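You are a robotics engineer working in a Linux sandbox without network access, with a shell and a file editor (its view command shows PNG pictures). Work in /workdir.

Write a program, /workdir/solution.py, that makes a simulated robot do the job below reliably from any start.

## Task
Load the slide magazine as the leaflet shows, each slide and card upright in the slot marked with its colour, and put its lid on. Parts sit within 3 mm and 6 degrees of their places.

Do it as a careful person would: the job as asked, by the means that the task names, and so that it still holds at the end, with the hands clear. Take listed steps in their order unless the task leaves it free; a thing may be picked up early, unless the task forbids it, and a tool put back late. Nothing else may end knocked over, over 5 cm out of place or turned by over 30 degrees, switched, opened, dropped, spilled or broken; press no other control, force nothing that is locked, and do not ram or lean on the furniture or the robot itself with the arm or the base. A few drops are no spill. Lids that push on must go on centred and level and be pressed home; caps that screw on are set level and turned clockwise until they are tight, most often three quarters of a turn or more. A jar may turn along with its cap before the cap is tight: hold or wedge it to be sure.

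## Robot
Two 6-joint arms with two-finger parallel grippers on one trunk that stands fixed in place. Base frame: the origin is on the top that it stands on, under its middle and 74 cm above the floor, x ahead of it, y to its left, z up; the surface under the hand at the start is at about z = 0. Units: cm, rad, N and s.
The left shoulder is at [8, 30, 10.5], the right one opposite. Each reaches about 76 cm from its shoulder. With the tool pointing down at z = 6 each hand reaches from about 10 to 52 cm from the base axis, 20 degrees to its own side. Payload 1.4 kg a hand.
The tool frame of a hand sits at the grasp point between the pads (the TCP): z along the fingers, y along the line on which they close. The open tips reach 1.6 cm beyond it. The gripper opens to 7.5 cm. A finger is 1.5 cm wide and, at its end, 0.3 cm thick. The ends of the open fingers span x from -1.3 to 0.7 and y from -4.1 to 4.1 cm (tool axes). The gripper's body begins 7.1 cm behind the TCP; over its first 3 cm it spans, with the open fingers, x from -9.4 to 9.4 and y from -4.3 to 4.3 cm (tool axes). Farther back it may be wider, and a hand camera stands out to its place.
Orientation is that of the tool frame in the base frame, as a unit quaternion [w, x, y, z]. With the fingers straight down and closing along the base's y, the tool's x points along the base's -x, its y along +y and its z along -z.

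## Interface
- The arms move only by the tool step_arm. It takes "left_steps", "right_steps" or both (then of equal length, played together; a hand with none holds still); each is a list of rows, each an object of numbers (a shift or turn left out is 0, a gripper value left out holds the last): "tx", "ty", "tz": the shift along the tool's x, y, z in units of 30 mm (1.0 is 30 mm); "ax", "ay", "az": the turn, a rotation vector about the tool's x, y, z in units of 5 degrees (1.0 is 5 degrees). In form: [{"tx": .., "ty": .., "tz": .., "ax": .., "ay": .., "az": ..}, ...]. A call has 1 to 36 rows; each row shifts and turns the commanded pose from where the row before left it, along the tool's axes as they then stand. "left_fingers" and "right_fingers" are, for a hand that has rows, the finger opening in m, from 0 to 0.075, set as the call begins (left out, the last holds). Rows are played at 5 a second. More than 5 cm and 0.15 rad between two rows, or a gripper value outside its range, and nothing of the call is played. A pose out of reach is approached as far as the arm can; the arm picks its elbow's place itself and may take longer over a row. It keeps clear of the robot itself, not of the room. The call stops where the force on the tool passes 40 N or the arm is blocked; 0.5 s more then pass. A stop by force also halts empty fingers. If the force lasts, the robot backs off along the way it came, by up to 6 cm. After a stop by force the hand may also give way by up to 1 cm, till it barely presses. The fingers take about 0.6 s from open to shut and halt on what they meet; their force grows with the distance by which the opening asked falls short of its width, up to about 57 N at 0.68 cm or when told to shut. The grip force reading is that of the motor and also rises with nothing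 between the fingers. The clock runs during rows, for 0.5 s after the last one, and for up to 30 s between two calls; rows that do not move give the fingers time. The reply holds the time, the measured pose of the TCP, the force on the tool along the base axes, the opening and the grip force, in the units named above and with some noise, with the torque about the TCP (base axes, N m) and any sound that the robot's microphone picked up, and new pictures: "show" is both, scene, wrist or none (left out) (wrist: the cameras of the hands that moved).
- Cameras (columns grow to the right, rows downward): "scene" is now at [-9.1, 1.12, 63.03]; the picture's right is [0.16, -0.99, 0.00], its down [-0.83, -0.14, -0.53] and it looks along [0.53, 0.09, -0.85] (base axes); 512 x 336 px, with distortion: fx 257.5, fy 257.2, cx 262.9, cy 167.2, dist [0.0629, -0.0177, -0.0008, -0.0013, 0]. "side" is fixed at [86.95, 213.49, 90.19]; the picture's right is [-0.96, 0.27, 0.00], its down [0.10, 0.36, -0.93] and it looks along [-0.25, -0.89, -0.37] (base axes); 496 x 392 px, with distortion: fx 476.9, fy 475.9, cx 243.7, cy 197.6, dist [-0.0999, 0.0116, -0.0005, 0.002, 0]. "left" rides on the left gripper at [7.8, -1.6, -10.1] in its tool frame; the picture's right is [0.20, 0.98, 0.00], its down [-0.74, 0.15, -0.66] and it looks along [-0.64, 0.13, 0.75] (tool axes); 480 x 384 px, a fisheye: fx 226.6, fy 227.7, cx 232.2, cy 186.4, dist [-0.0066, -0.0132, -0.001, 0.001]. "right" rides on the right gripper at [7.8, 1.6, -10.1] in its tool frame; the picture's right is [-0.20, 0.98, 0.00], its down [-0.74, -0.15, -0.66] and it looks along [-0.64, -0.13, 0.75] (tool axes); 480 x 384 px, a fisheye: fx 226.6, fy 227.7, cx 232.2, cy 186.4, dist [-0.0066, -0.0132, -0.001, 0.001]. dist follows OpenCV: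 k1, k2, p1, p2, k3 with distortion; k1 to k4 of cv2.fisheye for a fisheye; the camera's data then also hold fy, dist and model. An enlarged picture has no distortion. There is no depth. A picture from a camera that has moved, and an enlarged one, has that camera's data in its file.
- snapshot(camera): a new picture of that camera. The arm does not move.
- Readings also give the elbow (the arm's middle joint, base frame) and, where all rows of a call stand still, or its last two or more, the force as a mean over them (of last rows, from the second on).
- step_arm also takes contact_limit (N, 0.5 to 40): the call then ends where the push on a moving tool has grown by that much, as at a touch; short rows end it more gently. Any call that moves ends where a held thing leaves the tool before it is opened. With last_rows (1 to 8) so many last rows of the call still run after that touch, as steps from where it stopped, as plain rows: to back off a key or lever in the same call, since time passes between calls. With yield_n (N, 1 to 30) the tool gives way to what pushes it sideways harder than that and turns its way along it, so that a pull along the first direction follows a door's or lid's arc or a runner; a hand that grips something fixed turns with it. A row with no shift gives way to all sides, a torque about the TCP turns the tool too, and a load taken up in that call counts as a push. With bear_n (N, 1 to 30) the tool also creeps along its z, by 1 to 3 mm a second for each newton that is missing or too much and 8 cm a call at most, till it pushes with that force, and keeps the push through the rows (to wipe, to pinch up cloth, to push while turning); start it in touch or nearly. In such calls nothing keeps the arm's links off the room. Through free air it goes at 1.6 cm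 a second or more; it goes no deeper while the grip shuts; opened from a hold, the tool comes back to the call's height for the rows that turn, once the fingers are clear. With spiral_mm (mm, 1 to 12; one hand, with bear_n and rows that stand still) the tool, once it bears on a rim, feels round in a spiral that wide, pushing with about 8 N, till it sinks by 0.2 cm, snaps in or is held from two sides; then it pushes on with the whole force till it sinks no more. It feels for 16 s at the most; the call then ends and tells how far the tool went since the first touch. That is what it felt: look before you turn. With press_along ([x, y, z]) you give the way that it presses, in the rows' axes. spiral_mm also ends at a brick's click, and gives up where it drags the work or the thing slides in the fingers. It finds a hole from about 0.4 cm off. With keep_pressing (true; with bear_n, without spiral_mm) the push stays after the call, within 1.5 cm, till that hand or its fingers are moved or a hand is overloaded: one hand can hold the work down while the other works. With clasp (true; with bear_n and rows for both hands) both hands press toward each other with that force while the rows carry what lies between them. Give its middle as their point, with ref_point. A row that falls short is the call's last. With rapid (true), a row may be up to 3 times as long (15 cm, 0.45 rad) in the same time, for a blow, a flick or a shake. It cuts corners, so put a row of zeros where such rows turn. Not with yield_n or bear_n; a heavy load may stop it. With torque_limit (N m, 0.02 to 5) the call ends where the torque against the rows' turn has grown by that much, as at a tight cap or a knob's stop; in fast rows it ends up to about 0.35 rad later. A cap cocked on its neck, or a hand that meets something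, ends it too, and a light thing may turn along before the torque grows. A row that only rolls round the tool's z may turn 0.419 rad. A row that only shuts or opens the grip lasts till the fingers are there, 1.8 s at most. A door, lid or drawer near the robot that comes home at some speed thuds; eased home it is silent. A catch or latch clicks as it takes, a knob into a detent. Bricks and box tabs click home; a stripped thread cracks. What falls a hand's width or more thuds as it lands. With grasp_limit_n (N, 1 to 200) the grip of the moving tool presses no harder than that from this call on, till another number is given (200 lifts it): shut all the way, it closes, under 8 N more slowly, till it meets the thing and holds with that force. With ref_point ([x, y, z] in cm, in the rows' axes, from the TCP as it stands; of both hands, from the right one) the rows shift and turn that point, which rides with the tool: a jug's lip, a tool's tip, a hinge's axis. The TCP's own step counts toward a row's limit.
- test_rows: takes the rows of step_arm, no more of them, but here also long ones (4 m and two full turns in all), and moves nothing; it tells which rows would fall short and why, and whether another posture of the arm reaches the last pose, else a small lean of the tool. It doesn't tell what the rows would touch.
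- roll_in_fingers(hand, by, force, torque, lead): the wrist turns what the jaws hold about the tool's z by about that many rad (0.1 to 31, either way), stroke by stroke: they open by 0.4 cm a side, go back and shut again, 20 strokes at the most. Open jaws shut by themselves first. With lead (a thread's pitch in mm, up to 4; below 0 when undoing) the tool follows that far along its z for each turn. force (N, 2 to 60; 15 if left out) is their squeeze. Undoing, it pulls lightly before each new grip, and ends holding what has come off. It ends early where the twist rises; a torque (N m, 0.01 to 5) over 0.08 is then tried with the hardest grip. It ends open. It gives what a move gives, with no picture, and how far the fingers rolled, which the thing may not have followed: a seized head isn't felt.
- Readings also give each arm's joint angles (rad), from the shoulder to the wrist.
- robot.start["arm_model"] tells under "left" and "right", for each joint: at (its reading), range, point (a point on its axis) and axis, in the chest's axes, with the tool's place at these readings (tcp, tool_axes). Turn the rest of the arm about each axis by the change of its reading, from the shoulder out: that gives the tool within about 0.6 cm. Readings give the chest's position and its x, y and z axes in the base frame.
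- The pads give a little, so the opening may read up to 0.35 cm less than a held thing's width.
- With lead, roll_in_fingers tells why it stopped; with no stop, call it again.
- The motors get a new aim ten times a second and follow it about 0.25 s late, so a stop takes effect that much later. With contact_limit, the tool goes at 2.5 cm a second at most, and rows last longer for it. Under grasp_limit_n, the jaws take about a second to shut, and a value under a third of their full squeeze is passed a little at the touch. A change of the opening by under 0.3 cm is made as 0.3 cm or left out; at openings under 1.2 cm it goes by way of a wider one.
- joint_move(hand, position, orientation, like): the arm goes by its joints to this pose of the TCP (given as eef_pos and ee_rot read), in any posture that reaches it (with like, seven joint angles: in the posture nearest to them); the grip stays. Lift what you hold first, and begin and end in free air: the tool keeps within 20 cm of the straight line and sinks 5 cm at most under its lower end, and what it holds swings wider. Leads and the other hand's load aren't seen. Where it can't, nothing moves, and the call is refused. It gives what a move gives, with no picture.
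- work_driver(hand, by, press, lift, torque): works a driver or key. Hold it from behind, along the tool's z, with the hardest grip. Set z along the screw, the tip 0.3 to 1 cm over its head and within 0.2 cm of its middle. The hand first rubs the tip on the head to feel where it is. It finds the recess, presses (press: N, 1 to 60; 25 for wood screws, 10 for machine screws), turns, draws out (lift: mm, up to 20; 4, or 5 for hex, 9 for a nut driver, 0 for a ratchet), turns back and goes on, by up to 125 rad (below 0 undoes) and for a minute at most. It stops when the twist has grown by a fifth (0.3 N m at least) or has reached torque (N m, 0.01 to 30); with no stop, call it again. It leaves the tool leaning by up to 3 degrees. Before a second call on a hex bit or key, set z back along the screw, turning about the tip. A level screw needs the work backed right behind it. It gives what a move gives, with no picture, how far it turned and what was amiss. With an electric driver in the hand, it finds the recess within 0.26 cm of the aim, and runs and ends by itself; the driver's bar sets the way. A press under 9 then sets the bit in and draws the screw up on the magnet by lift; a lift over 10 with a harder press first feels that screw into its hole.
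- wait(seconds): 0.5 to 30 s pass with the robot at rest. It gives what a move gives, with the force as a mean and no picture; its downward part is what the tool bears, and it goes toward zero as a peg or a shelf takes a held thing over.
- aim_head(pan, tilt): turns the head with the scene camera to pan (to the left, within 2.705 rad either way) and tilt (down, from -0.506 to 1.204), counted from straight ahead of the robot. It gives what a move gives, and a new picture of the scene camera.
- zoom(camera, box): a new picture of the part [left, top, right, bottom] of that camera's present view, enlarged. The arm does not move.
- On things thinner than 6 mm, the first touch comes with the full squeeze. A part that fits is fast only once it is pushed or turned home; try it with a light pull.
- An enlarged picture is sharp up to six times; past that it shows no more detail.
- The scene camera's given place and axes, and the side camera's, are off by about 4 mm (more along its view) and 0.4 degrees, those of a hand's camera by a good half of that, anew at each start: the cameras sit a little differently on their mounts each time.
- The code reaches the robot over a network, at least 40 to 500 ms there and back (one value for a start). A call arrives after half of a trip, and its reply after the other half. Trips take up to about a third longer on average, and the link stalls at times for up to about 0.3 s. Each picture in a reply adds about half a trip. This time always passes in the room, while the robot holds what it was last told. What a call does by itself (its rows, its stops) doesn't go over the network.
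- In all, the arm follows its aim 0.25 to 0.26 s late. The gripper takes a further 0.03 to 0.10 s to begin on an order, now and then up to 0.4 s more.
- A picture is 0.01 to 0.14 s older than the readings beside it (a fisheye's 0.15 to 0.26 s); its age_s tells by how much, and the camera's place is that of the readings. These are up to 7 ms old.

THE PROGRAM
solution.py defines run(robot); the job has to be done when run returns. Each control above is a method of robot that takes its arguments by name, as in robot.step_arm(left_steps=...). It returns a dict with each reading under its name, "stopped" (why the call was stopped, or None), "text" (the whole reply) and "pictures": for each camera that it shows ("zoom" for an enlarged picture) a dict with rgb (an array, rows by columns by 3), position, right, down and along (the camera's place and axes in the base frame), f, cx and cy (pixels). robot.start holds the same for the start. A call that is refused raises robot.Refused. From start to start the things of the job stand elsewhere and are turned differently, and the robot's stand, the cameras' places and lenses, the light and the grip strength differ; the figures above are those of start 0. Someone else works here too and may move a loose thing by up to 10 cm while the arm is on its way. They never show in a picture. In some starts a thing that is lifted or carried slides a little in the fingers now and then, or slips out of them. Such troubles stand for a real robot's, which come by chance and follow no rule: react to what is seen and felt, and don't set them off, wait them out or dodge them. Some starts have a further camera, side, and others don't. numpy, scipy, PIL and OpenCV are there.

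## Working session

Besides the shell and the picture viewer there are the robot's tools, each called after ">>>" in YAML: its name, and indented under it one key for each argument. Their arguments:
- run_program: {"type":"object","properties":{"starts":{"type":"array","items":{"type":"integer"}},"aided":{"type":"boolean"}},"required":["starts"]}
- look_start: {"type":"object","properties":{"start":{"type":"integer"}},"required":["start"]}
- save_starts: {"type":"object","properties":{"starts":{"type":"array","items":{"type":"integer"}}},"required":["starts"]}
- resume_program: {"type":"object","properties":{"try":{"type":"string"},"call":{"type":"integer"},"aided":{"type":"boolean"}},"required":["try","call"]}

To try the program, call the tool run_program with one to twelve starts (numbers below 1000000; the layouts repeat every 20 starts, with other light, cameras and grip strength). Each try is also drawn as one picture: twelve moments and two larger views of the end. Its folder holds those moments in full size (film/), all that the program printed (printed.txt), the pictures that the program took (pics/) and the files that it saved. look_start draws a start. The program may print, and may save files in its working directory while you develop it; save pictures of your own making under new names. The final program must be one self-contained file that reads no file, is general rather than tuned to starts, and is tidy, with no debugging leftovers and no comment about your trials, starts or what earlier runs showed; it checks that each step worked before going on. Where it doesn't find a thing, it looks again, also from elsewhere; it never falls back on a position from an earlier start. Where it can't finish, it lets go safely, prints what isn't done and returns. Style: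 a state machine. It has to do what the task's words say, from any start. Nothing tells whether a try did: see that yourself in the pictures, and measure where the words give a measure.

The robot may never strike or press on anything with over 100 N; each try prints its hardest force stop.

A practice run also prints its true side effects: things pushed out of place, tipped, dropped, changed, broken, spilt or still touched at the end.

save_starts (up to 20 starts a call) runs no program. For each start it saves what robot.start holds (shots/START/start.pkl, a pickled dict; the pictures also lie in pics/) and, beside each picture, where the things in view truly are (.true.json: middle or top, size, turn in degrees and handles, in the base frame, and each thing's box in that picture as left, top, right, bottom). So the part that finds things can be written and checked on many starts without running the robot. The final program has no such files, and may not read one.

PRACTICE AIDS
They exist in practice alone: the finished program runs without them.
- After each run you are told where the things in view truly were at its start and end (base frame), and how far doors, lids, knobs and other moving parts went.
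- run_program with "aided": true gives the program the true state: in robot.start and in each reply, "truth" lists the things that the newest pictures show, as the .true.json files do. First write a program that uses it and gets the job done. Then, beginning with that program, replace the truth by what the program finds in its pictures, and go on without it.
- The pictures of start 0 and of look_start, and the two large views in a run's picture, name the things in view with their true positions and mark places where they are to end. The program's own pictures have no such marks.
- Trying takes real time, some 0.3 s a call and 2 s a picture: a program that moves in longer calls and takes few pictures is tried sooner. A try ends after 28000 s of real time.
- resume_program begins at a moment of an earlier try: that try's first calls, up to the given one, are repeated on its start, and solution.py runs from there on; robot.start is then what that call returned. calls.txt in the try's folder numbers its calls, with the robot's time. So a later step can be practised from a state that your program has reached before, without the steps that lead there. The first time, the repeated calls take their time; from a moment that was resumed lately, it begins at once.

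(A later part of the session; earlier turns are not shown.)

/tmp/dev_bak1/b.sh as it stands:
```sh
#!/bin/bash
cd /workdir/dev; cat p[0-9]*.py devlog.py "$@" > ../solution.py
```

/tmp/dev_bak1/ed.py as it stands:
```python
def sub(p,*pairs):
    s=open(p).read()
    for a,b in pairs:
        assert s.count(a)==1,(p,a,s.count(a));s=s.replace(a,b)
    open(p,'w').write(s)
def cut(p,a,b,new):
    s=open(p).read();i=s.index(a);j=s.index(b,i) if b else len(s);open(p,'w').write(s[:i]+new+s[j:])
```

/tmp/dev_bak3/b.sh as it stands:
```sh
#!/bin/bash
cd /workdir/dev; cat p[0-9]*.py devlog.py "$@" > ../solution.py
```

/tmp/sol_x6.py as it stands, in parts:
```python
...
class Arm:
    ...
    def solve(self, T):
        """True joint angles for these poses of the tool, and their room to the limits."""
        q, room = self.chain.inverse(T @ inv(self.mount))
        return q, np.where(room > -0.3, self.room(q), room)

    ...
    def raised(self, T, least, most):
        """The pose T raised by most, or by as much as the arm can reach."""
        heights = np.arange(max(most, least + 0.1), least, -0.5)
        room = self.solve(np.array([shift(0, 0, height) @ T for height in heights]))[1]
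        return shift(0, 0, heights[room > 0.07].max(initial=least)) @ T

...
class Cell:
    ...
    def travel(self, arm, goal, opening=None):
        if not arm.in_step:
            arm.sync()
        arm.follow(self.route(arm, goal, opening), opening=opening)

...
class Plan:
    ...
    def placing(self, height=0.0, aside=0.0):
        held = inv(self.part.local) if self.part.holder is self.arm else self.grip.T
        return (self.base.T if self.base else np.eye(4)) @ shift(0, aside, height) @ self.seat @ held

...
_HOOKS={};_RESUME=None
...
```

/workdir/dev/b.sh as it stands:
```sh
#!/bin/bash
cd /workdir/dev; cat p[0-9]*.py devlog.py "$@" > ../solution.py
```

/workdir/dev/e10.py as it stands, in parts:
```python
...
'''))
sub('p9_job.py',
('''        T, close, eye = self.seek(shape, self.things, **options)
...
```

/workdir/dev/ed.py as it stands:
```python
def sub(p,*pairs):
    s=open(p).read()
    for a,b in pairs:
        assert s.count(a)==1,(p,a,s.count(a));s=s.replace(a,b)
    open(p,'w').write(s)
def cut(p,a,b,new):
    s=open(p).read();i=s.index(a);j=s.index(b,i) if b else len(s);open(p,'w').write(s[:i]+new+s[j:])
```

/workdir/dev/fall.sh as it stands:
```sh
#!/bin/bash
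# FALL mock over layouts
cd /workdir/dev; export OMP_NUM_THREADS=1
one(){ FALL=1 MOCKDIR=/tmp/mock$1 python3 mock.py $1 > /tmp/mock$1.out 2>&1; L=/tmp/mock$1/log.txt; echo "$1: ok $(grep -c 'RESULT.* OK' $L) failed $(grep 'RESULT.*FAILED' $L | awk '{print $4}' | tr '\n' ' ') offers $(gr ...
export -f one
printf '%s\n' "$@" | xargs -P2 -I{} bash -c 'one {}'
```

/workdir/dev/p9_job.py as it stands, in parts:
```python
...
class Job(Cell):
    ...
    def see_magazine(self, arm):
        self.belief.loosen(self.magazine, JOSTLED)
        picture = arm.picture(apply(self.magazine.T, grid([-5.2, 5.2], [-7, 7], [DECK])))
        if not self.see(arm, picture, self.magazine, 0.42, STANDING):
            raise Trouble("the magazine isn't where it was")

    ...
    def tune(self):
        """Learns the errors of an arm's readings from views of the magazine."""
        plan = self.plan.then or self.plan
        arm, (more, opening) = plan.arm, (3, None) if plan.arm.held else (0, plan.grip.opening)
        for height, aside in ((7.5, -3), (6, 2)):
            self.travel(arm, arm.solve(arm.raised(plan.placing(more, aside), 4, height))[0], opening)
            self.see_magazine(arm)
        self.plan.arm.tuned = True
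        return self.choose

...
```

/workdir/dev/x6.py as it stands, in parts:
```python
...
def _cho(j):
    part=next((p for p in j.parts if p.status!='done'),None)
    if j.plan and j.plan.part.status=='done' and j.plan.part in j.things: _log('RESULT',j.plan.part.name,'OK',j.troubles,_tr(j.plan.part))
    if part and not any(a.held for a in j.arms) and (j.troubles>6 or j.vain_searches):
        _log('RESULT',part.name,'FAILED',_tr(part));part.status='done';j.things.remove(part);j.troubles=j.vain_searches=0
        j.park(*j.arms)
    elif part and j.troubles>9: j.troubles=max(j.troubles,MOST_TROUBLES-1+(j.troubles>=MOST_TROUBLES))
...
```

```bash
cd /workdir/dev; grep -n -B14 -A22 -m1 "finds no free way" /tmp/mock13/log.txt | cut -c1-260; cat p2_kin.py
```

```text
31-[39 0s] CHOOSE right brown op=4.93
32-[39 0s] OFFER right brown op=4.93 taker=[  0.47   0.     3.15 177.27   0.   -31.26] w=0.3 up=True at=[ 30.74  -3.87  12.88  19.09  85.64 154.53] cost=1.96 q=[ 0.49 -0.1   2.09  0.51  0.77 -0.57] [0.55 0.02 2.12 0.2  0.89 1.  ]
33-[39 0s]     route 0.0s len 1.39/1.33 floor [0.8 2.9] 0.8 things 5.1
34-[41 0s]     route 0.0s len 1.67/1.67 floor [11.   2.5] 2.5 things 3.6
35-[43 0s]     route 0.0s len 0.58/0.58 floor [2.  2.4] 2.0 things 2.4
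36-[45 0s]     route 0.0s len 0.32/0.32 floor [2.3 4.5] 2.3 things 2.3
37-[47 0s] TAKE_OVER right brown op=4.93 off=[ 0.07 -0.28 -0.05  0.04  0.35  0.41]
38-[52 0s]     nudge [ 0.58 -0.32  0.27 -0.18 -0.79  0.44] -> [-0.23  0.08  0.43  0.47 -0.43 -0.76] [  0 -19   0  46 -13 -24] lag [ 0  0  1  1 -1  2] [ 0  0  1  1 -1  2] [0, 0, 0]
39-[53 0s]     nudge [-0.23  0.08  0.43  0.47 -0.43 -0.76] -> [ 0.24 -0.07 -0.28  0.95  0.16  0.09] [  0  23   0 -18  14  12] lag [ 0  0  1  1 -1  2] [ 0  0  1  1 -1  2] [0, 0, 0]
40-[54 0s]     nudge [ 0.24 -0.07 -0.28  0.95  0.16  0.09] -> [-0.21  0.07  0.44  0.42 -0.43 -0.72] [  0 -23   0  16 -15 -11] lag [ 0  0  1  1 -1  2] [ 0  0  1  1 -1  2] [0, 0, 0]
41-[58 0s] CHOOSE left brown op=0.22999999999999998
42-[58 0s]     route 0.0s len 1.43/1.43 floor [ 4.9 11.1] 4.9 things 4.9
43-[59 0s] TUNE left brown op=0.22999999999999998 off=[-16.89  -8.07   8.78  57.43 -11.41  -0.68]
44-[59 0s]     route 0.0s len 2.18/2.14 floor [3.2 0.6] 0.6 things 4.6
45:[61 0s] PRINT Trouble: the left arm finds no free way
46-[61 0s] RECOVER left brown op=0.22999999999999998 off=[-0.12 -2.86  7.06 -0.02  0.49  0.19]
47-[62 0s]     route 0.0s len 2.30/2.30 floor [ 0.6 11.1] 0.6 things 4.6
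48-[63 0s] SEARCH left brown op=0.22999999999999998 off=[-22.45 -42.09  39.31  -1.01  57.77   1.34]
49-[67 0s] CHOOSE left brown op=0.22999999999999998 off=[-22.45 -42.09  39.31  -1.01  57.77   1.34]
50-[67 0s] TUNE left brown op=0.22999999999999998 off=[-22.45 -42.09  39.31  -1.01  57.77   1.34]
51-[67 0s]     route 0.0s len 2.30/2.30 floor [11.   0.6] 0.6 things 4.6
52-[69 0s] PRINT Trouble: the left arm finds no free way
53-[69 0s] RECOVER left brown op=0.22999999999999998 off=[-0.25 -2.91  7.11  0.04  0.24  0.44]
54-[70 0s]     route 0.0s len 2.29/2.29 floor [ 0.7 11.1] 0.7 things 4.7
55-[71 0s] SEARCH left brown op=0.22999999999999998 off=[-22.47 -42.07  39.29  -0.97  57.7    1.38]
56-[75 0s] CHOOSE left brown op=0.22999999999999998 off=[-22.47 -42.07  39.29  -0.97  57.7    1.38]
57-[75 0s] TUNE left brown op=0.22999999999999998 off=[-22.47 -42.07  39.29  -0.97  57.7    1.38]
58-[75 0s]     route 0.0s len 2.29/2.29 floor [11.   0.6] 0.6 things 4.6
59-[77 0s] PRINT Trouble: the left arm finds no free way
60-[77 0s] RECOVER left brown op=0.22999999999999998 off=[-0.24 -2.91  7.13  0.09  0.18  0.39]
61-[78 0s]     route 0.0s len 2.29/2.29 floor [ 0.7 11.1] 0.7 things 4.7
62-[79 0s] SEARCH left brown op=0.22999999999999998 off=[-22.48 -42.06  39.27  -0.93  57.63   1.43]
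63-[83 0s] CHOOSE left brown op=0.22999999999999998 off=[-22.48 -42.06  39.27  -0.93  57.63   1.43]
64-[83 0s] TUNE left brown op=0.22999999999999998 off=[-22.48 -42.06  39.27  -0.93  57.63   1.43]
65-[83 0s]     route 0.0s len 2.29/2.29 floor [11.1  0.6] 0.6 things 4.6
66-[85 0s] PRINT Trouble: the left arm finds no free way
67-[85 0s] RECOVER left brown op=0.22999999999999998 off=[-0.23 -2.9   7.14  0.16  0.13  0.36]

# ---------------------------------------------------------------- the arms' geometry

JOINTS = [0, 1, 3, 4, 5, 6]
TIP = 1.6


def about(axis, angle):
    """A stack of rotations about one coordinate axis."""
    R = np.zeros(np.shape(angle) + (3, 3))
    i, j = (axis + 1) % 3, (axis + 2) % 3
    R[..., axis, axis] = 1
    R[..., i, i] = R[..., j, j] = np.cos(angle)
    R[..., j, i] = np.sin(angle)
    R[..., i, j] = -R[..., j, i]
    return R


class Chain:
    """Closed-form kinematics of one arm, and the balls that stand for its bulk."""

    def __init__(self, start, hand):
        model = start["arm_model"][hand]
        chest = np.array(start["chest position"], float)
        q, points = np.array(model["at"])[JOINTS], np.array(model["point"])[JOINTS] + chest
        self.limits = np.array(model["range"])[JOINTS]
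        self.side = float(np.sign(model["axis"][0][2]))
        self.foot = np.array([points[0, 0], points[0, 1], 0.0])
        shoulder, elbow, wrist, bend = (points[1:5] - self.foot) @ about(2, self.side * q[0])
        self.shoulder = shoulder * [1, 0, 1]
        self.upper, self.fore = np.linalg.norm(elbow - shoulder), np.linalg.norm(wrist - elbow)
        self.kink = np.arctan2(*(wrist - elbow)[::2]) - q[1] - q[2]
        self.neck = (bend - wrist) @ about(1, q[1:4].sum())[:, 2]
        self.tool = np.zeros(3)
        T = self.forward(q)
        self.tool = (np.array(model["tcp"]) + chest - T[:3, 3]) @ T[:3, :3]
        camera = Picture(start["pictures"][hand]).T
        self.camera = inv(self.forward(q)) @ camera

    def frames(self, q):
        """Positions and axes of the upper arm, forearm, wrist and tool."""
        q = np.asarray(q, float)
        swing = about(2, self.side * q[..., 0])
        p1, R1 = self.foot + swing @ self.shoulder, swing @ about(1, q[..., 1])
        p2, R2 = p1 + self.upper * R1[..., 2], R1 @ about(1, q[..., 2] + self.kink)
        p3, R3 = p2 + self.fore * R2[..., 2], R2 @ about(1, q[..., 3] - self.kink)
        R4 = R3 @ about(0, self.side * (q[..., 4] - np.pi / 2)) @ about(2, self.side * q[..., 5])
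        return (p1, R1), (p2, R2), (p3, R3), (p3 + self.neck * R3[..., 2] + R4 @ self.tool, R4)

    def forward(self, q):
        p, R = self.frames(q)[3]
        return pose(R, p)

    def jacobian(self, q):
        """Shift and turn of the TCP along the base axes, for each joint."""
        (p1, R1), (p2, _), (p3, R3), (p, R) = self.frames(q)
        bend = p3 + self.neck * R3[:, 2]
        axes = np.array([self.side * UP, R1[:, 1], R1[:, 1], R1[:, 1], self.side * R3[:, 0], self.side * R[:, 2]])
        return np.vstack([np.cross(axes, p - np.array([self.foot, p1, p2, p3, bend, bend])).T, axes.T])

    def inverse(self, T):
        """Joint angles for these poses, and the room (rad) to the nearest limit; below 0 is out of reach."""
        R = T[..., :3, :3]
        bend = T[..., :3, 3] - R @ self.tool - self.foot
        yaw = np.arctan2(bend[..., 1], bend[..., 0])
        local = about(2, -yaw) @ R
        pitch = np.arctan2(local[..., 0, 2], local[..., 2, 2]) % (2 * np.pi)
        lean = -np.arcsin(np.clip(local[..., 1, 2], -1, 1))
        rest = about(0, -lean) @ about(1, -pitch) @ local
        out = np.hypot(bend[..., 0], bend[..., 1]) - self.neck * np.sin(pitch) - self.shoulder[0]
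        up = bend[..., 2] - self.neck * np.cos(pitch) - self.shoulder[2]
        cos = (out ** 2 + up ** 2 - self.upper ** 2 - self.fore ** 2) / (2 * self.upper * self.fore)
        fold = np.arccos(np.clip(cos, -1, 1))
        lift = np.arctan2(out, up) - np.arctan2(self.fore * np.sin(fold), self.upper + self.fore * np.cos(fold))
        q = np.stack([self.side * yaw, lift, fold - self.kink, pitch - lift - fold + self.kink,
                      np.pi / 2 + self.side * lean, self.side * np.arctan2(rest[..., 1, 0], rest[..., 0, 0])], -1)
        return q, np.where(cos > 1, -0.3 - (cos - 1), self.room(q))

    def room(self, q):
        room = np.minimum(q - self.limits[:, 0], self.limits[:, 1] - q).min(-1)
        out = (self.shoulder[0] + self.upper * np.sin(q[..., 1]) + self.fore * np.sin(q[..., 1] + q[..., 2] + self.kink)
               + self.neck * np.sin(q[..., 1:4].sum(-1)))
        return np.minimum(np.minimum(room, q[..., 2] + self.kink - 0.3), (out - 6) / 25)

    def hand_balls(self, opening):
        """Balls (x, y, z, radius) that fill the hand, in the tool frame."""
        balls = [(-4.45, 0, z, 3.1) for z in (-16.5, -14, -11.5)]
        balls += [(x, y, -8.7, 1.8) for x in (-7.6, -4.3, -0.8) for y in (-2.8, 0, 2.8)]
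        lens = self.camera[:3, 3]
        balls += [(*lens, 2.2), (*(lens + [-3.5, 0, -0.8]), 1.0), (*(lens + [-6, 0, -1.3]), 1.0)]
        for z, back, radius in ((1.2, -0.3, 0.4), (0.3, -0.9, 0.45), (-0.8, -1.6, 0.55), (-2.2, -2.6, 0.75),
                                (-4.0, -4.2, 1.0), (-6.2, -8.2, 1.15)):
            for x in np.linspace(back, 0.1, 2 + int(-back / 2)):
                balls += [(x, s * (opening / 2 + radius - 0.2), z, radius) for s in (-1, 1)]
        return np.array(balls)

    def balls(self, q, hand):
        """Centres and radii of the whole arm's balls; those of the links come first."""
        links = ([(0, 0, z, 4.2) for z in (4, 9, 14, 19)] + [(0, 0, self.upper, 5.0)],
                 [(-4.5, 0, 4, 4.8), (-3.5, 0, 9, 4.0), (-2.3, 0, 14.5, 3.8), (-1, 0, 20, 3.8)],
                 [(0, 0, 0, 4.6), (-3.5, 0, 4, 3.4), (-3.5, 0, self.neck, 3.6), (0, 0, self.neck, 3.6)], hand)
        centres = [p[..., None, :] + np.asarray(b)[:, :3] @ np.swapaxes(R, -1, -2)
                   for (p, R), b in zip(self.frames(q), links)]
        return np.concatenate(centres, -2), np.concatenate([np.asarray(b)[:, 3] for b in links])
```

```bash
cd /workdir/dev; python3 - <<'EOF'
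from ed import *
sub('p9_job.py','''            self.travel(arm, arm.solve(arm.raised(plan.placing(more, aside), 4, height))[0], opening)
            self.see_magazine(arm)
''','''            q, room = arm.solve(arm.raised(plan.placing(more, aside), 4, height))
            if room > 0:
                self.travel(arm, q, opening)
                self.see_magazine(arm)
''')
EOF
grep -E "PRINT|FOUND|RESULT|OFFER" /tmp/mock17/log.txt | grep -v practice | cut -c1-170 | uniq -f2 -c | head -80
```

```text
      1 [29 0s] FOUND brown [ 35.7 -16.8   1.1] up [-0.94 -0.35 -0.02] n [ 0.12 -0.37  0.92] None snap [0. 0.] truth ([34.6, -12.4, 3.3], -31.0, 0)
      1 [40 0s] OFFER right brown op=4.93 taker=[   3.15    0.     -0.47  103.24   -0.   -147.45] w=0.3 up=False at=[ 30.69  -4.44  13.04 105.01  44.97  82.47] cost=10.91 q=[ 0.4
      1 [60 0s] OFFER left brown op=0.22999999999999998 taker=[  0.2    0.     3.1  179.32   0.   -15.69] w=0.3 up=True at=[ 33.77   3.25  13.04  28.03 -85.03 123.22] cost=1.44 q
      1 [94 0s] RESULT brown OK 3 ([34.6, -12.4, 3.3], -31.0, 0)
      1 [112 0s] FOUND grey [24.  -3.7  1.7] up [ 0.21  0.92 -0.32] n [0.07 0.31 0.95] None snap [0. 0.] truth ([27.6, -0.6, 4.5], -31.0, 0)
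      1 [120 0s] OFFER left grey op=4.93 taker=[ -0.2   0.    3.1   0.  170.   -0. ] w=0.3 up=True at=[ 26.9    6.53  14.8   36.93 -37.24 -19.48] cost=1.70 q=[ 0.38 -0.14  2.13  
      1 [151 0s] RESULT grey OK 2 ([27.6, -0.6, 4.5], -31.0, 0)
      1 [169 0s] FOUND pink [34.1 -9.4  2.6] up [ 0.89  0.06 -0.45] n [0.42 0.25 0.87] None snap [0. 0.] truth ([34.5, -4.7, 4.5], -31.0, 0)
      1 [177 0s] OFFER right pink op=0.22999999999999998 taker=[  0.     0.97   2.99 104.09 104.09 -37.89] w=5.0 up=True at=[ 31.92  -4.07  14.11 -25.13  67.88  70.11] cost=6.48 
      9 [197 0s] PRINT Trouble: the left arm finds no free way
      1 [276 0s] RESULT pink FAILED ([34.5, -4.7, 4.5], -31.0, 0)
      1 [294 0s] FOUND green [ 29.2 -11.8   1.5] up [0.   0.9  0.44] n [-0.12 -0.43  0.89] None snap [0. 0.] truth ([27.7, -8.3, 3.3], -31.0, 0)
      1 [317 0s] RESULT green OK 1 ([27.7, -8.3, 3.3], -31.0, 0)
      1 [335 0s] FOUND purple [ 56.8 -39.7   3.3] up [-1.   -0.05 -0.05] n [-0.02 -0.46  0.89] None snap [0. 0.] truth ([59.3, -39.4, 4.5], -16.0, 0)
      1 [335 0s] PRINT Trouble: the purple slide can't be brought to its place
      1 [340 0s] FOUND purple [ 58.7 -46.7   2.5] up [0.91 0.13 0.41] n [-0.27 -0.57  0.78] None snap [0. 0.] truth ([59.3, -39.4, 4.5], -16.0, 0)
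      1 [349 0s] OFFER right purple op=4.93 taker=[  1.35   0.     2.83 155.88   0.   -90.  ] w=0.3 up=True at=[ 30.52   7.11  12.8   81.94 104.18 120.15] cost=4.17 q=[0.73 0.37 
      8 [368 0s] PRINT Trouble: the left arm finds no free way
      1 [439 0s] RESULT purple FAILED ([59.3, -39.4, 4.5], -16.0, 0)
      1 [458 0s] FOUND orange [ 9.4 -6.7  0.1] up [ 0.24 -0.97 -0.  ] n [ 0. -0.  1.] None snap [0.05 0.  ] truth ([13.9, -0.2, 3.3], -31.0, 0)
      1 [466 0s] OFFER right orange op=4.93 taker=[ -1.35   0.     2.83   0.   120.    -0.  ] w=0.3 up=True at=[ 32.91  11.37  15.47  87.69  -9.36 -89.51] cost=4.19 q=[0.71 0.63 
      9 [485 0s] PRINT Trouble: the left arm finds no free way
      1 [564 0s] RESULT orange FAILED ([13.9, -0.2, 3.3], -31.0, 0)
      1 [583 0s] FOUND card [21.3 -7.9  1.2] up [ 0.87 -0.49 -0.01] n [-0.19 -0.35  0.92] None snap [0. 0.] truth ([20.8, -4.2, 3.8], -31.0, 0)
      1 [591 0s] OFFER right card op=5.83 taker=[ -2.85   0.     2.83   0.   120.    -0.  ] w=0.3 up=True at=[ 35.   -11.01  13.21 104.71 -37.26 -90.56] cost=4.61 q=[0.16 0.1  1.
      9 [610 0s] PRINT Trouble: the left arm finds no free way
      1 [689 0s] RESULT card FAILED ([20.8, -4.2, 3.8], -31.0, 0)
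      1 [708 0s] FOUND black [ 36.4 -28.3   0.1] up [-0.88 -0.48 -0.  ] n [-0. -0.  1.] None snap [0.05 0.  ] truth ([38.3, -40.2, 3.3], -16.0, 0)
      1 [732 0s] RESULT black OK 1 ([38.3, -40.2, 3.3], -16.0, 0)
      1 [750 0s] FOUND teal [ 36.8 -27.9   0.2] up [-1.   -0.09  0.  ] n [0. 0. 1.] None snap [0.05 0.  ] truth ([43.9, -35.0, 4.5], -16.0, 0)
      1 [761 0s] OFFER right teal op=4.93 taker=[ -1.17   0.     2.99   0.   130.    -0.  ] w=0.3 up=True at=[ 33.61  -4.5   13.52 130.41   0.67 -90.89] cost=4.11 q=[0.27 0.18 2.
      9 [780 0s] PRINT Trouble: the left arm finds no free way
      1 [859 0s] RESULT teal FAILED ([43.9, -35.0, 4.5], -16.0, 0)
      1 [880 0s] FOUND red [22.5  2.5  4.5] up [ 0. -0. -1.] n [0.52 0.86 0.  ] rack snap [0. 0.] truth ([20.7, 3.5, 4.5], -31.0, 0)
      1 [887 0s] OFFER left red op=0.22999999999999998 taker=[  0.08  -0.     3.     0.   180.     0.  ] w=0.3 up=True at=[  30.21    2.6    22.33    6.97  127.24 -126.86] cost=2
      1 [920 0s] RESULT red OK 2 ([20.7, 3.5, 4.5], -31.0, 0)
      1 [938 0s] FOUND white [ 45.4 -34.5   3.3] up [ 0.92  0.36 -0.15] n [0.07 0.22 0.97] None snap [0. 0.] truth ([51.6, -37.2, 4.5], -16.0, 0)
      1 [946 0s] OFFER right white op=4.93 taker=[  0.97   0.     3.09 169.14   0.   -61.56] w=0.3 up=True at=[ 25.37 -10.54  12.75  -0.67  90.24 149.73] cost=3.55 q=[ 0.43 -0.46
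      9 [965 0s] PRINT Trouble: the left arm finds no free way
      1 [1044 0s] RESULT white FAILED ([51.6, -37.2, 4.5], -16.0, 0)
      1 [1063 0s] FOUND blue [ 55.8 -44.5   2.1] up [-0.98  0.17  0.  ] n [ 0. -0.  1.] None snap [0. 0.] truth ([53.6, -44.6, 3.3], -16.0, 0)
      1 [1088 0s] RESULT blue OK 1 ([53.6, -44.6, 3.3], -16.0, 0)
      1 [1105 0s] FOUND yellow [ 46.4 -43.2   2.1] up [0.92 0.4  0.  ] n [-0.  0.  1.] None snap [0. 0.] truth ([45.9, -42.4, 3.3], -16.0, 0)
      1 [1113 0s] OFFER right yellow op=4.93 taker=[  0.73   0.     3.15 173.87   0.   -46.59] w=0.3 up=True at=[ 31.32 -11.14  14.43  -9.67  78.48 147.79] cost=3.55 q=[ 0.4  -0.
      9 [1130 0s] PRINT Trouble: the left arm finds no free way
      1 [1209 0s] RESULT yellow FAILED ([45.9, -42.4, 3.3], -16.0, 0)
      1 [1228 0s] FOUND card [ 54.6 -42.1   2.4] up [ 0.    0.81 -0.59] n [-0.01  0.59  0.81] None snap [0. 0.] truth ([61.3, -46.8, 3.8], -16.0, 0)
      1 [1236 0s] OFFER right card op=0.22999999999999998 taker=[   0.62   -0.      3.1    -0.   -160.     -0.  ] w=0.3 up=True at=[ 35.01  -3.96  14.96  10.63 -96.2  -86.57] cos
      1 [1272 0s] RESULT card OK 2 ([20.8, -4.2, 3.8], -31.0, 0)
      1 [1289 0s] FOUND lid [ 71.3 -33.    3.3] up [ 0.7   0.71 -0.  ] n [-0.71  0.7   0.  ] None snap [0.1 0. ] truth ([74.1, -30.0, 3.6], 86.0, 0)
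      1 [1296 0s] OFFER right lid op=5.529999999999999 taker=[  -0.     -0.97    7.54 -104.09  104.09   37.89] w=1.2 up=True at=[ 33.25  -9.07  12.83 -75.88  18.64 126.53] cost=2
      1 [1313 0s] RESULT lid held again 2
      1 [1323 0s] FOUND lid [ 42.9 -15.    3.6] up [0. 0. 1.] n [-0.43 -0.9   0.  ] None snap [0.1 0. ] truth ([74.1, -30.0, 3.6], 86.0, 0)
      1 [1330 0s] RESULT lid held again 1
      1 [1340 0s] FOUND lid [ 42.3 -18.1   3.3] up [-0.57 -0.82 -0.  ] n [ 0.82 -0.57  0.  ] None snap [0.1 0. ] truth ([74.1, -30.0, 3.6], 86.0, 0)
      1 [1379 0s] RESULT lid OK 1 ([74.1, -30.0, 3.6], 86.0, 0)
      1 [1380 0s] PRINT The magazine is loaded and its lid is on.Traceback (most recent call last):
  File "<stdin>", line 2, in <module>
  File "/workdir/dev/ed.py", line 3, in sub
    for a,b in pairs:
        ^^^
ValueError: too many values to unpack (expected 2)
```

```bash
cd /workdir/dev; cat ed.py; python3 - <<'EOF'
from ed import *
sub('p9_job.py',('''            self.travel(arm, arm.solve(arm.raised(plan.placing(more, aside), 4, height))[0], opening)
            self.see_magazine(arm)
''','''            q, room = arm.solve(arm.raised(plan.placing(more, aside), 4, height))
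            if room > 0:
                self.travel(arm, q, opening)
                self.see_magazine(arm)
'''))
EOF
./b.sh x6.py; time timeout 560 ./fall.sh 1 13 17 14
```

```text
def sub(p,*pairs):
    s=open(p).read()
    for a,b in pairs:
        assert s.count(a)==1,(p,a,s.count(a));s=s.replace(a,b)
    open(p,'w').write(s)
def cut(p,a,b,new):
    s=open(p).read();i=s.index(a);j=s.index(b,i) if b else len(s);open(p,'w').write(s[:i]+new+s[j:])
1: ok 15 failed  offers 10 tb 0 [840 0s] END cpu 76.656886962
13: ok 15 failed  offers 10 tb 0 [873 0s] END cpu 80.16686364899999
17: ok 15 failed  offers 13 tb 0 [943 0s] END cpu 109.527110292
14: ok 14 failed lid  offers 18 tb 0 [966 0s] END cpu 113.614906684
real	3m16.855s
user	6m21.094s
sys	0m0.910s
```

```bash
cd /workdir/dev; grep -n -A400 "DROP lid" /tmp/mock14/log.txt | grep -v -E "route|nudge|#" | cut -c1-220 | head -70; for n in 1 13 17; do grep PRINT /tmp/mock$n/log.txt | grep -v practice | cut -d' ' -f3- | sort | uniq -c; done
```

```text
529:[792 0s] DROP lid 0.26 [34.4 -1.8 15.5]
530-[792 0s] PRINT Trouble: practice drop
531-[792 0s] RECOVER right lid op=0.0 off=[-17.88  -2.03  12.95  -0.38 -29.14  55.92]
533-[795 0s] SEARCH right lid op=5.6
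534-[798 0s] RETRIEVE right lid op=5.6
535-[798 0s] FOUND lid [40.2  2.6  3.3] up [ 0.26  0.97 -0.  ] n [-0.97  0.26  0.  ] None snap [0.1 0. ] truth ([36.0, -16.9, 3.6], 109.0, 0)
536-[798 0s] CHOOSE right lid op=5.6
537-[798 0s] APPROACH left lid op=0.8999999999999999 grip=[-3.66  0.6   2.8  79.33 50.54 50.54] cost=1.23 q=[0.73 0.43 1.53 0.79 1.76 0.43]
539-[802 0s] GRASP left lid op=7.5
540-[805 0s] CHOOSE left lid op=5.529999999999999
541-[805 0s] OFFER left lid op=5.529999999999999 taker=[  3.65   0.73   2.8  -52.38 -90.73  90.73] w=5.6 up=False at=[  33.34   -7.71   22.18  123.84 -118.39  -16.82] cost=12.65 q=[ 0.66 -0.07  2.49 -0.69  1.13  1.7 ] [ 
546-[813 0s] TAKE_OVER left lid op=5.529999999999999 off=[ 0.12  0.14  0.03  0.02 -0.05  0.13]
547-[821 0s] CHOOSE right lid op=5.529999999999999
549-[822 0s] OFFER right lid op=5.529999999999999 taker=[-3.65  0.73  2.8  80.93 46.72 46.72] w=5.6 up=False at=[  42.34   12.94   19.29  132.39 -104.63  -24.2 ] cost=12.34 q=[ 0.57  0.53  2.02 -0.91  0.85  1.85] [-0.05 
554-[830 0s] TAKE_OVER right lid op=5.529999999999999 off=[ 0.01 -0.01  0.   -0.   -0.    0.01]
555-[838 0s] CHOOSE left lid op=5.529999999999999
557-[839 0s] OFFER left lid op=5.529999999999999 taker=[  3.5    0.08   2.8   69.28 -69.28 -69.28] w=5.6 up=False at=[  41.9     4.74   18.79  104.89 -130.8   -17.8 ] cost=12.31 q=[ 0.12  0.26  2.27 -0.66  0.43  1.56] [ 
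562-[847 0s] TAKE_OVER left lid op=5.529999999999999 off=[-0.01 -0.06  0.   -0.   -0.   -0.16]
563-[855 0s] CHOOSE right lid op=5.529999999999999
565-[856 0s] OFFER right lid op=5.529999999999999 taker=[ -0.87   0.     7.52 173.87   0.    46.59] w=5.0 up=True at=[ 44.53   4.13  15.11  17.44 -62.69 -94.72] cost=3.06 q=[ 0.52  0.13  1.97 -0.14  0.98  0.38] [ 0.16 -0
570-[864 0s] TAKE_OVER right lid op=5.529999999999999 off=[ 0.01  0.01 -0.03 -0.02 -0.03 -0.02]
571-[872 0s] CHOOSE left lid op=4.93
573-[873 0s] CARRY left lid op=4.93 off=[  -6.95   -6.19   12.51  -13.35  -75.86 -138.58]
574-[873 0s] RESULT lid held again 5
576:[877 0s] DROP lid 0.2 [44.7  0.5 33.4]
577-[877 0s] PRINT Trouble: practice drop
578-[877 0s] RECOVER left lid op=0.0 off=[ -9.62  -8.57  30.79 -18.52 119.79 129.02]
580-[880 0s] SEARCH left lid op=5.6
581-[883 0s] RETRIEVE left lid op=5.6
582-[883 0s] FOUND lid [42.6 -2.9  3.3] up [ 0.4  -0.92 -0.  ] n [0.92 0.4  0.  ] None snap [0.1 0. ] truth ([36.0, -16.9, 3.6], 109.0, 0)
583-[883 0s] CHOOSE left lid op=5.6
584-[883 0s] APPROACH right lid op=7.5 grip=[ -3.66  -0.6    2.8  -79.33  50.54 -50.54] cost=1.28 q=[0.68 0.48 1.46 0.78 1.68 0.24]
586-[887 0s] GRASP right lid op=7.5
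587-[890 0s] CHOOSE right lid op=5.529999999999999
588-[890 0s] OFFER right lid op=5.529999999999999 taker=[  3.65  -0.47   2.8   58.63 -83.74 -83.74] w=5.6 up=False at=[  38.64   -6.78   18.2  -124.57 -110.97    9.16] cost=12.31 q=[ 0.13  0.12  2.69 -1.18  0.68  1.77] [
592-[896 0s] TAKE_OVER right lid op=5.529999999999999 off=[ 0.13 -0.07  0.03  0.01 -0.04 -0.12]
593-[904 0s] CHOOSE left lid op=5.529999999999999
595-[905 0s] OFFER left lid op=5.529999999999999 taker=[ -3.59  -0.97   2.8  -83.72  39.04 -39.04] w=5.6 up=False at=[  43.33    6.7    19.97  -88.58 -125.29   33.39] cost=12.67 q=[ 0.16 -0.07  2.46 -0.45  0.81  1.84] [ 
600-[913 0s] TAKE_OVER left lid op=5.529999999999999 off=[-0.14 -0.15  0.08 -0.02  0.16  0.24]
601-[921 0s] CHOOSE right lid op=5.529999999999999
603-[922 0s] OFFER right lid op=5.529999999999999 taker=[  3.5   -0.08   2.8  -69.28 -69.28  69.28] w=5.6 up=False at=[  41.39   -6.75   18.96  -81.37 -106.66   38.02] cost=12.24 q=[ 0.08  0.08  2.26 -0.02  0.48  1.74] [
608-[930 0s] TAKE_OVER right lid op=5.529999999999999 off=[ 0.16  0.03  0.08  0.05 -0.19 -0.02]
609-[938 0s] CHOOSE left lid op=5.529999999999999
611-[939 0s] OFFER left lid op=5.529999999999999 taker=[ -0.97   0.     7.54   0.   140.    -0.  ] w=5.0 up=True at=[ 33.15  12.31  14.21  -7.28 -55.41 117.95] cost=4.04 q=[ 0.2  -0.74  2.7  -0.09  0.94  0.62] [ 0.77 -0.
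616-[947 0s] TAKE_OVER left lid op=5.529999999999999 off=[-0.04  0.11  0.12 -0.07  0.19 -0.2 ]
617-[955 0s] CHOOSE right lid op=4.93
619-[956 0s] CARRY right lid op=4.93 off=[ -7.94   7.84  11.58 -26.75 -41.02  70.44]
620-[956 0s] RESULT lid held again 5
622:[960 0s] DROP lid 0.29 [28.5  9.2 14.9]
623-[960 0s] PRINT Trouble: practice drop
624-[960 0s] RECOVER right lid op=0.0 off=[-13.07   9.52  12.31  -2.4  -23.76  61.71]
626-[963 0s] SEARCH right lid op=5.6
627-[966 0s] RETRIEVE right lid op=5.6
628-[966 0s] PRINT The lid isn't in sight.
629-[966 0s] CHOOSE right lid op=5.6
630-[966 0s] RESULT lid FAILED ([36.0, -16.9, 3.6], 109.0, 0)
631-[966 0s] FINISH right lid op=5.6
632-[966 0s] PRINT The magazine is loaded and its lid is on.
633-[966 0s] TRUTH [{'name': 'slide magazine', 'centre': [43.5, 13.9, 1.9], 'size': [10.8, 16.5, 3.8], 'yaw': -129.0, 'tilt': 0, 'foot_top_z': [0.0, 3.8], 'box': [187, 209, 253, 238]}, {'name': 'index card', 'centre': [1
634-[966 0s] END cpu 113.614906684
      1 PRINT The magazine is loaded and its lid is on.
      1 PRINT The magazine is loaded and its lid is on.
      1 PRINT The magazine is loaded and its lid is on.
      1 PRINT Trouble: the purple slide can't be brought to its place
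```

```bash
cd /workdir/dev; cat > x8.py <<'EOF'
_WHICH=[14];_LIDS=4;_KEEP=[]
EOF
cat x6.py >> x8.py; cat >> x8.py <<'EOF'
def _cho2(j):
    for k,p in enumerate(j.parts):
        if k not in _WHICH and k not in _KEEP: p.status='done'
    if j.plan and j.plan.part is not j.lid and j.plan.part not in j.things: j.plan=None
    return _cho(j)
_HOOKS.update(choose=_cho2)
EOF
./b.sh x8.py; ./fall.sh 2 5; grep -E "RESULT|FOUND|PRINT" /tmp/mock2/log.txt | cut -c1-120; cat show.sh
```

```text
5: ok 0 failed  offers 0 tb 0 [4 0s] END cpu 2.5888904839999998
2: ok 1 failed  offers 5 tb 0 [196 0s] END cpu 18.611275662
[22 0s] PRINT Trouble: practice drop
[28 0s] FOUND lid [36.2  6.9  3.6] up [0. 0. 1.] n [-0.16  0.99  0.  ] None snap [0.1 0. ] truth ([38.9, 4.7, 3.6], -130
[36 0s] RESULT lid held again 1
[40 0s] PRINT Trouble: practice drop
[46 0s] FOUND lid [37.2 21.6  3.3] up [ 0.16  0.99 -0.  ] n [-0.99  0.16  0.  ] None snap [0.1 0. ] truth ([38.9, 4.7, 3
[112 0s] RESULT lid held again 4
[115 0s] PRINT Trouble: practice drop
[121 0s] FOUND lid [12.9 22.6  3.3] up [ 0.99  0.13 -0.  ] n [-0.13  0.99  0.  ] None snap [0.1 0. ] truth ([38.9, 4.7, 
[162 0s] RESULT lid held again 3
[166 0s] PRINT Trouble: practice drop
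[172 0s] FOUND lid [30.2  3.9  3.6] up [0. 0. 1.] n [-0.68  0.73  0.  ] None snap [0.1 0. ] truth ([38.9, 4.7, 3.6], -13
[195 0s] RESULT lid OK 1 ([38.9, 4.7, 3.6], -130.0, 0)
[196 0s] PRINT The magazine is loaded and its lid is on.
#!/bin/bash
# show.sh run start from to [exclude]
awk -F'[][ ]' -v a=$3 -v b=$4 '$2>=a && $2<=b' /workdir/runs/$(printf %03d $1)_start$2/log.txt | grep -v -E "route|creep${5:+|$5}" | sed 's/  */ /g; s/ sd=.*x2/ x2/; s/ lag .*\] \[/ [/; s/\[ /[/g' | cut -c1-${W:-140}
```

```bash
cd /workdir/dev; cat /tmp/mock5/log.txt | cut -c1-200; grep -A60 "FOUND lid \[37.2" /tmp/mock2/log.txt | grep -v -E "route|nudge|#" | cut -c1-250 | head -30
```

```text
[1 0s]     route 0.0s len 1.09/1.09 floor [ 4.2 11.1] 4.2 things 8.2
[3 0s]     route 0.0s len 1.64/1.64 floor [ 3.1 11.1] 3.1 things 10.9
[4 0s] CHOOSE 
[4 0s] PRINT Trouble: the lid can't be brought to its place
[4 0s] RECOVER 
[4 0s] CHOOSE 
[4 0s] PRINT Trouble: the lid can't be brought to its place
[4 0s] RECOVER 
[4 0s] CHOOSE 
[4 0s] PRINT Trouble: the lid can't be brought to its place
[4 0s] RECOVER 
[4 0s] PRINT Not in place: lid
[4 0s] TRUTH [{'name': 'slide magazine', 'centre': [34.8, -21.5, 1.9], 'size': [10.8, 16.5, 3.8], 'yaw': -38.0, 'tilt': 0, 'foot_top_z': [0.0, 3.8], 'box': [184, 196, 270, 242]}, {'name': 'index card'
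[4 0s] END cpu 2.5888904839999998
[46 0s] FOUND lid [37.2 21.6  3.3] up [ 0.16  0.99 -0.  ] n [-0.99  0.16  0.  ] None snap [0.1 0. ] truth ([38.9, 4.7, 3.6], -130.0, 0)
[46 0s] CHOOSE left lid op=1.7999999999999998
[46 0s] APPROACH left lid op=1.7999999999999998 grip=[-3.65  0.47  2.8  77.6  54.34 54.34] cost=1.18 q=[0.3  0.05 1.99 0.75 1.62 0.13]
[50 0s] GRASP left lid op=7.5
[54 0s] CHOOSE left lid op=5.529999999999999
[54 0s] OFFER left lid op=5.529999999999999 taker=[  3.59  -0.97   2.8   45.48 -97.52 -97.52] w=5.6 up=False at=[ 29.38  -7.72  19.38 -24.8   38.16 -76.22] cost=12.71 q=[ 0.6  -0.02  2.4  -0.91  0.43 -0.74] [ 0.08 -0.45  2.57 -0.04  0.57  1.82]
[62 0s] TAKE_OVER left lid op=5.529999999999999 off=[ 0.12  0.25 -0.12 -0.19 -0.12  0.35]
[72 0s] CHOOSE right lid op=5.529999999999999
[73 0s] OFFER right lid op=5.529999999999999 taker=[-3.5  -0.08  2.8  69.28 69.28 69.28] w=5.6 up=False at=[ 36.81  -2.06  19.12 -24.96  28.01 -68.66] cost=12.24 q=[ 0.23  0.03  2.18 -0.13  0.59  1.7 ] [ 0.55 -0.22  2.38 -0.41  0.84 -1.08]
[81 0s] TAKE_OVER right lid op=5.529999999999999 off=[-0.02  0.33  0.49  1.19 -0.39 -0.31]
[90 0s] CHOOSE left lid op=5.529999999999999
[91 0s] OFFER left lid op=5.529999999999999 taker=[   1.48    0.      7.08  147.45    0.   -103.24] w=5.0 up=True at=[ 29.6   -7.74  17.3   -2.41   6.45 -94.78] cost=6.77 q=[ 0.69 -0.08  2.53 -0.8   0.61 -1.53] [ 0.24 -0.29  1.97  0.71  0.42 -0.68]
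[99 0s] TAKE_OVER left lid op=5.529999999999999 off=[ 0.02 -0.05 -0.09 -0.04  0.07 -0.15]
[107 0s] CHOOSE right lid op=4.93
[108 0s] TUNE right lid op=4.93 off=[ 37.68   2.47  14.62  -5.16   2.82 -10.21]
[112 0s] CHOOSE right lid op=4.93 off=[-0.24  1.84  9.21  0.11  0.2   0.41]
[112 0s] CARRY right lid op=4.93 off=[-0.24  1.84  9.21  0.11  0.2   0.41]
[112 0s] RESULT lid held again 4
[115 0s] DROP lid 0.45 [16.2 23.8  9.3]
[115 0s] PRINT Trouble: practice drop
[115 0s] RECOVER right lid op=0.0 off=[  5.13  -8.07   6.67 -17.6   -8.82  17.54]
[118 0s] SEARCH right lid op=5.6
[121 0s] RETRIEVE right lid op=5.6
[121 0s] FOUND lid [12.9 22.6  3.3] up [ 0.99  0.13 -0.  ] n [-0.13  0.99  0.  ] None snap [0.1 0. ] truth ([38.9, 4.7, 3.6], -130.0, 0)
[121 0s] CHOOSE right lid op=5.6
[121 0s] APPROACH right lid op=5.6 grip=[ -3.55  -1.07   2.8  -84.92  35.18 -35.18] cost=1.66 q=[ 1.4   0.48  1.61  0.29  1.36 -0.22]
[125 0s] GRASP right lid op=7.5
[128 0s] CHOOSE right lid op=5.529999999999999
[128 0s] OFFER right lid op=5.529999999999999 taker=[  3.5   -0.08   2.8  -69.28 -69.28  69.28] w=5.6 up=False at=[ 34.94  -7.87  19.29 -60.24 -87.42  46.28] cost=12.23 q=[ 0.06 -0.13  2.32  0.51  0.42  1.82] [ 0.71 -0.05  1.97  0.19  0.84 -0.61]
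[136 0s] TAKE_OVER right lid op=5.529999999999999 off=[ 0.19 -0.11  0.13 -0.04 -0.31 -0.23]
```

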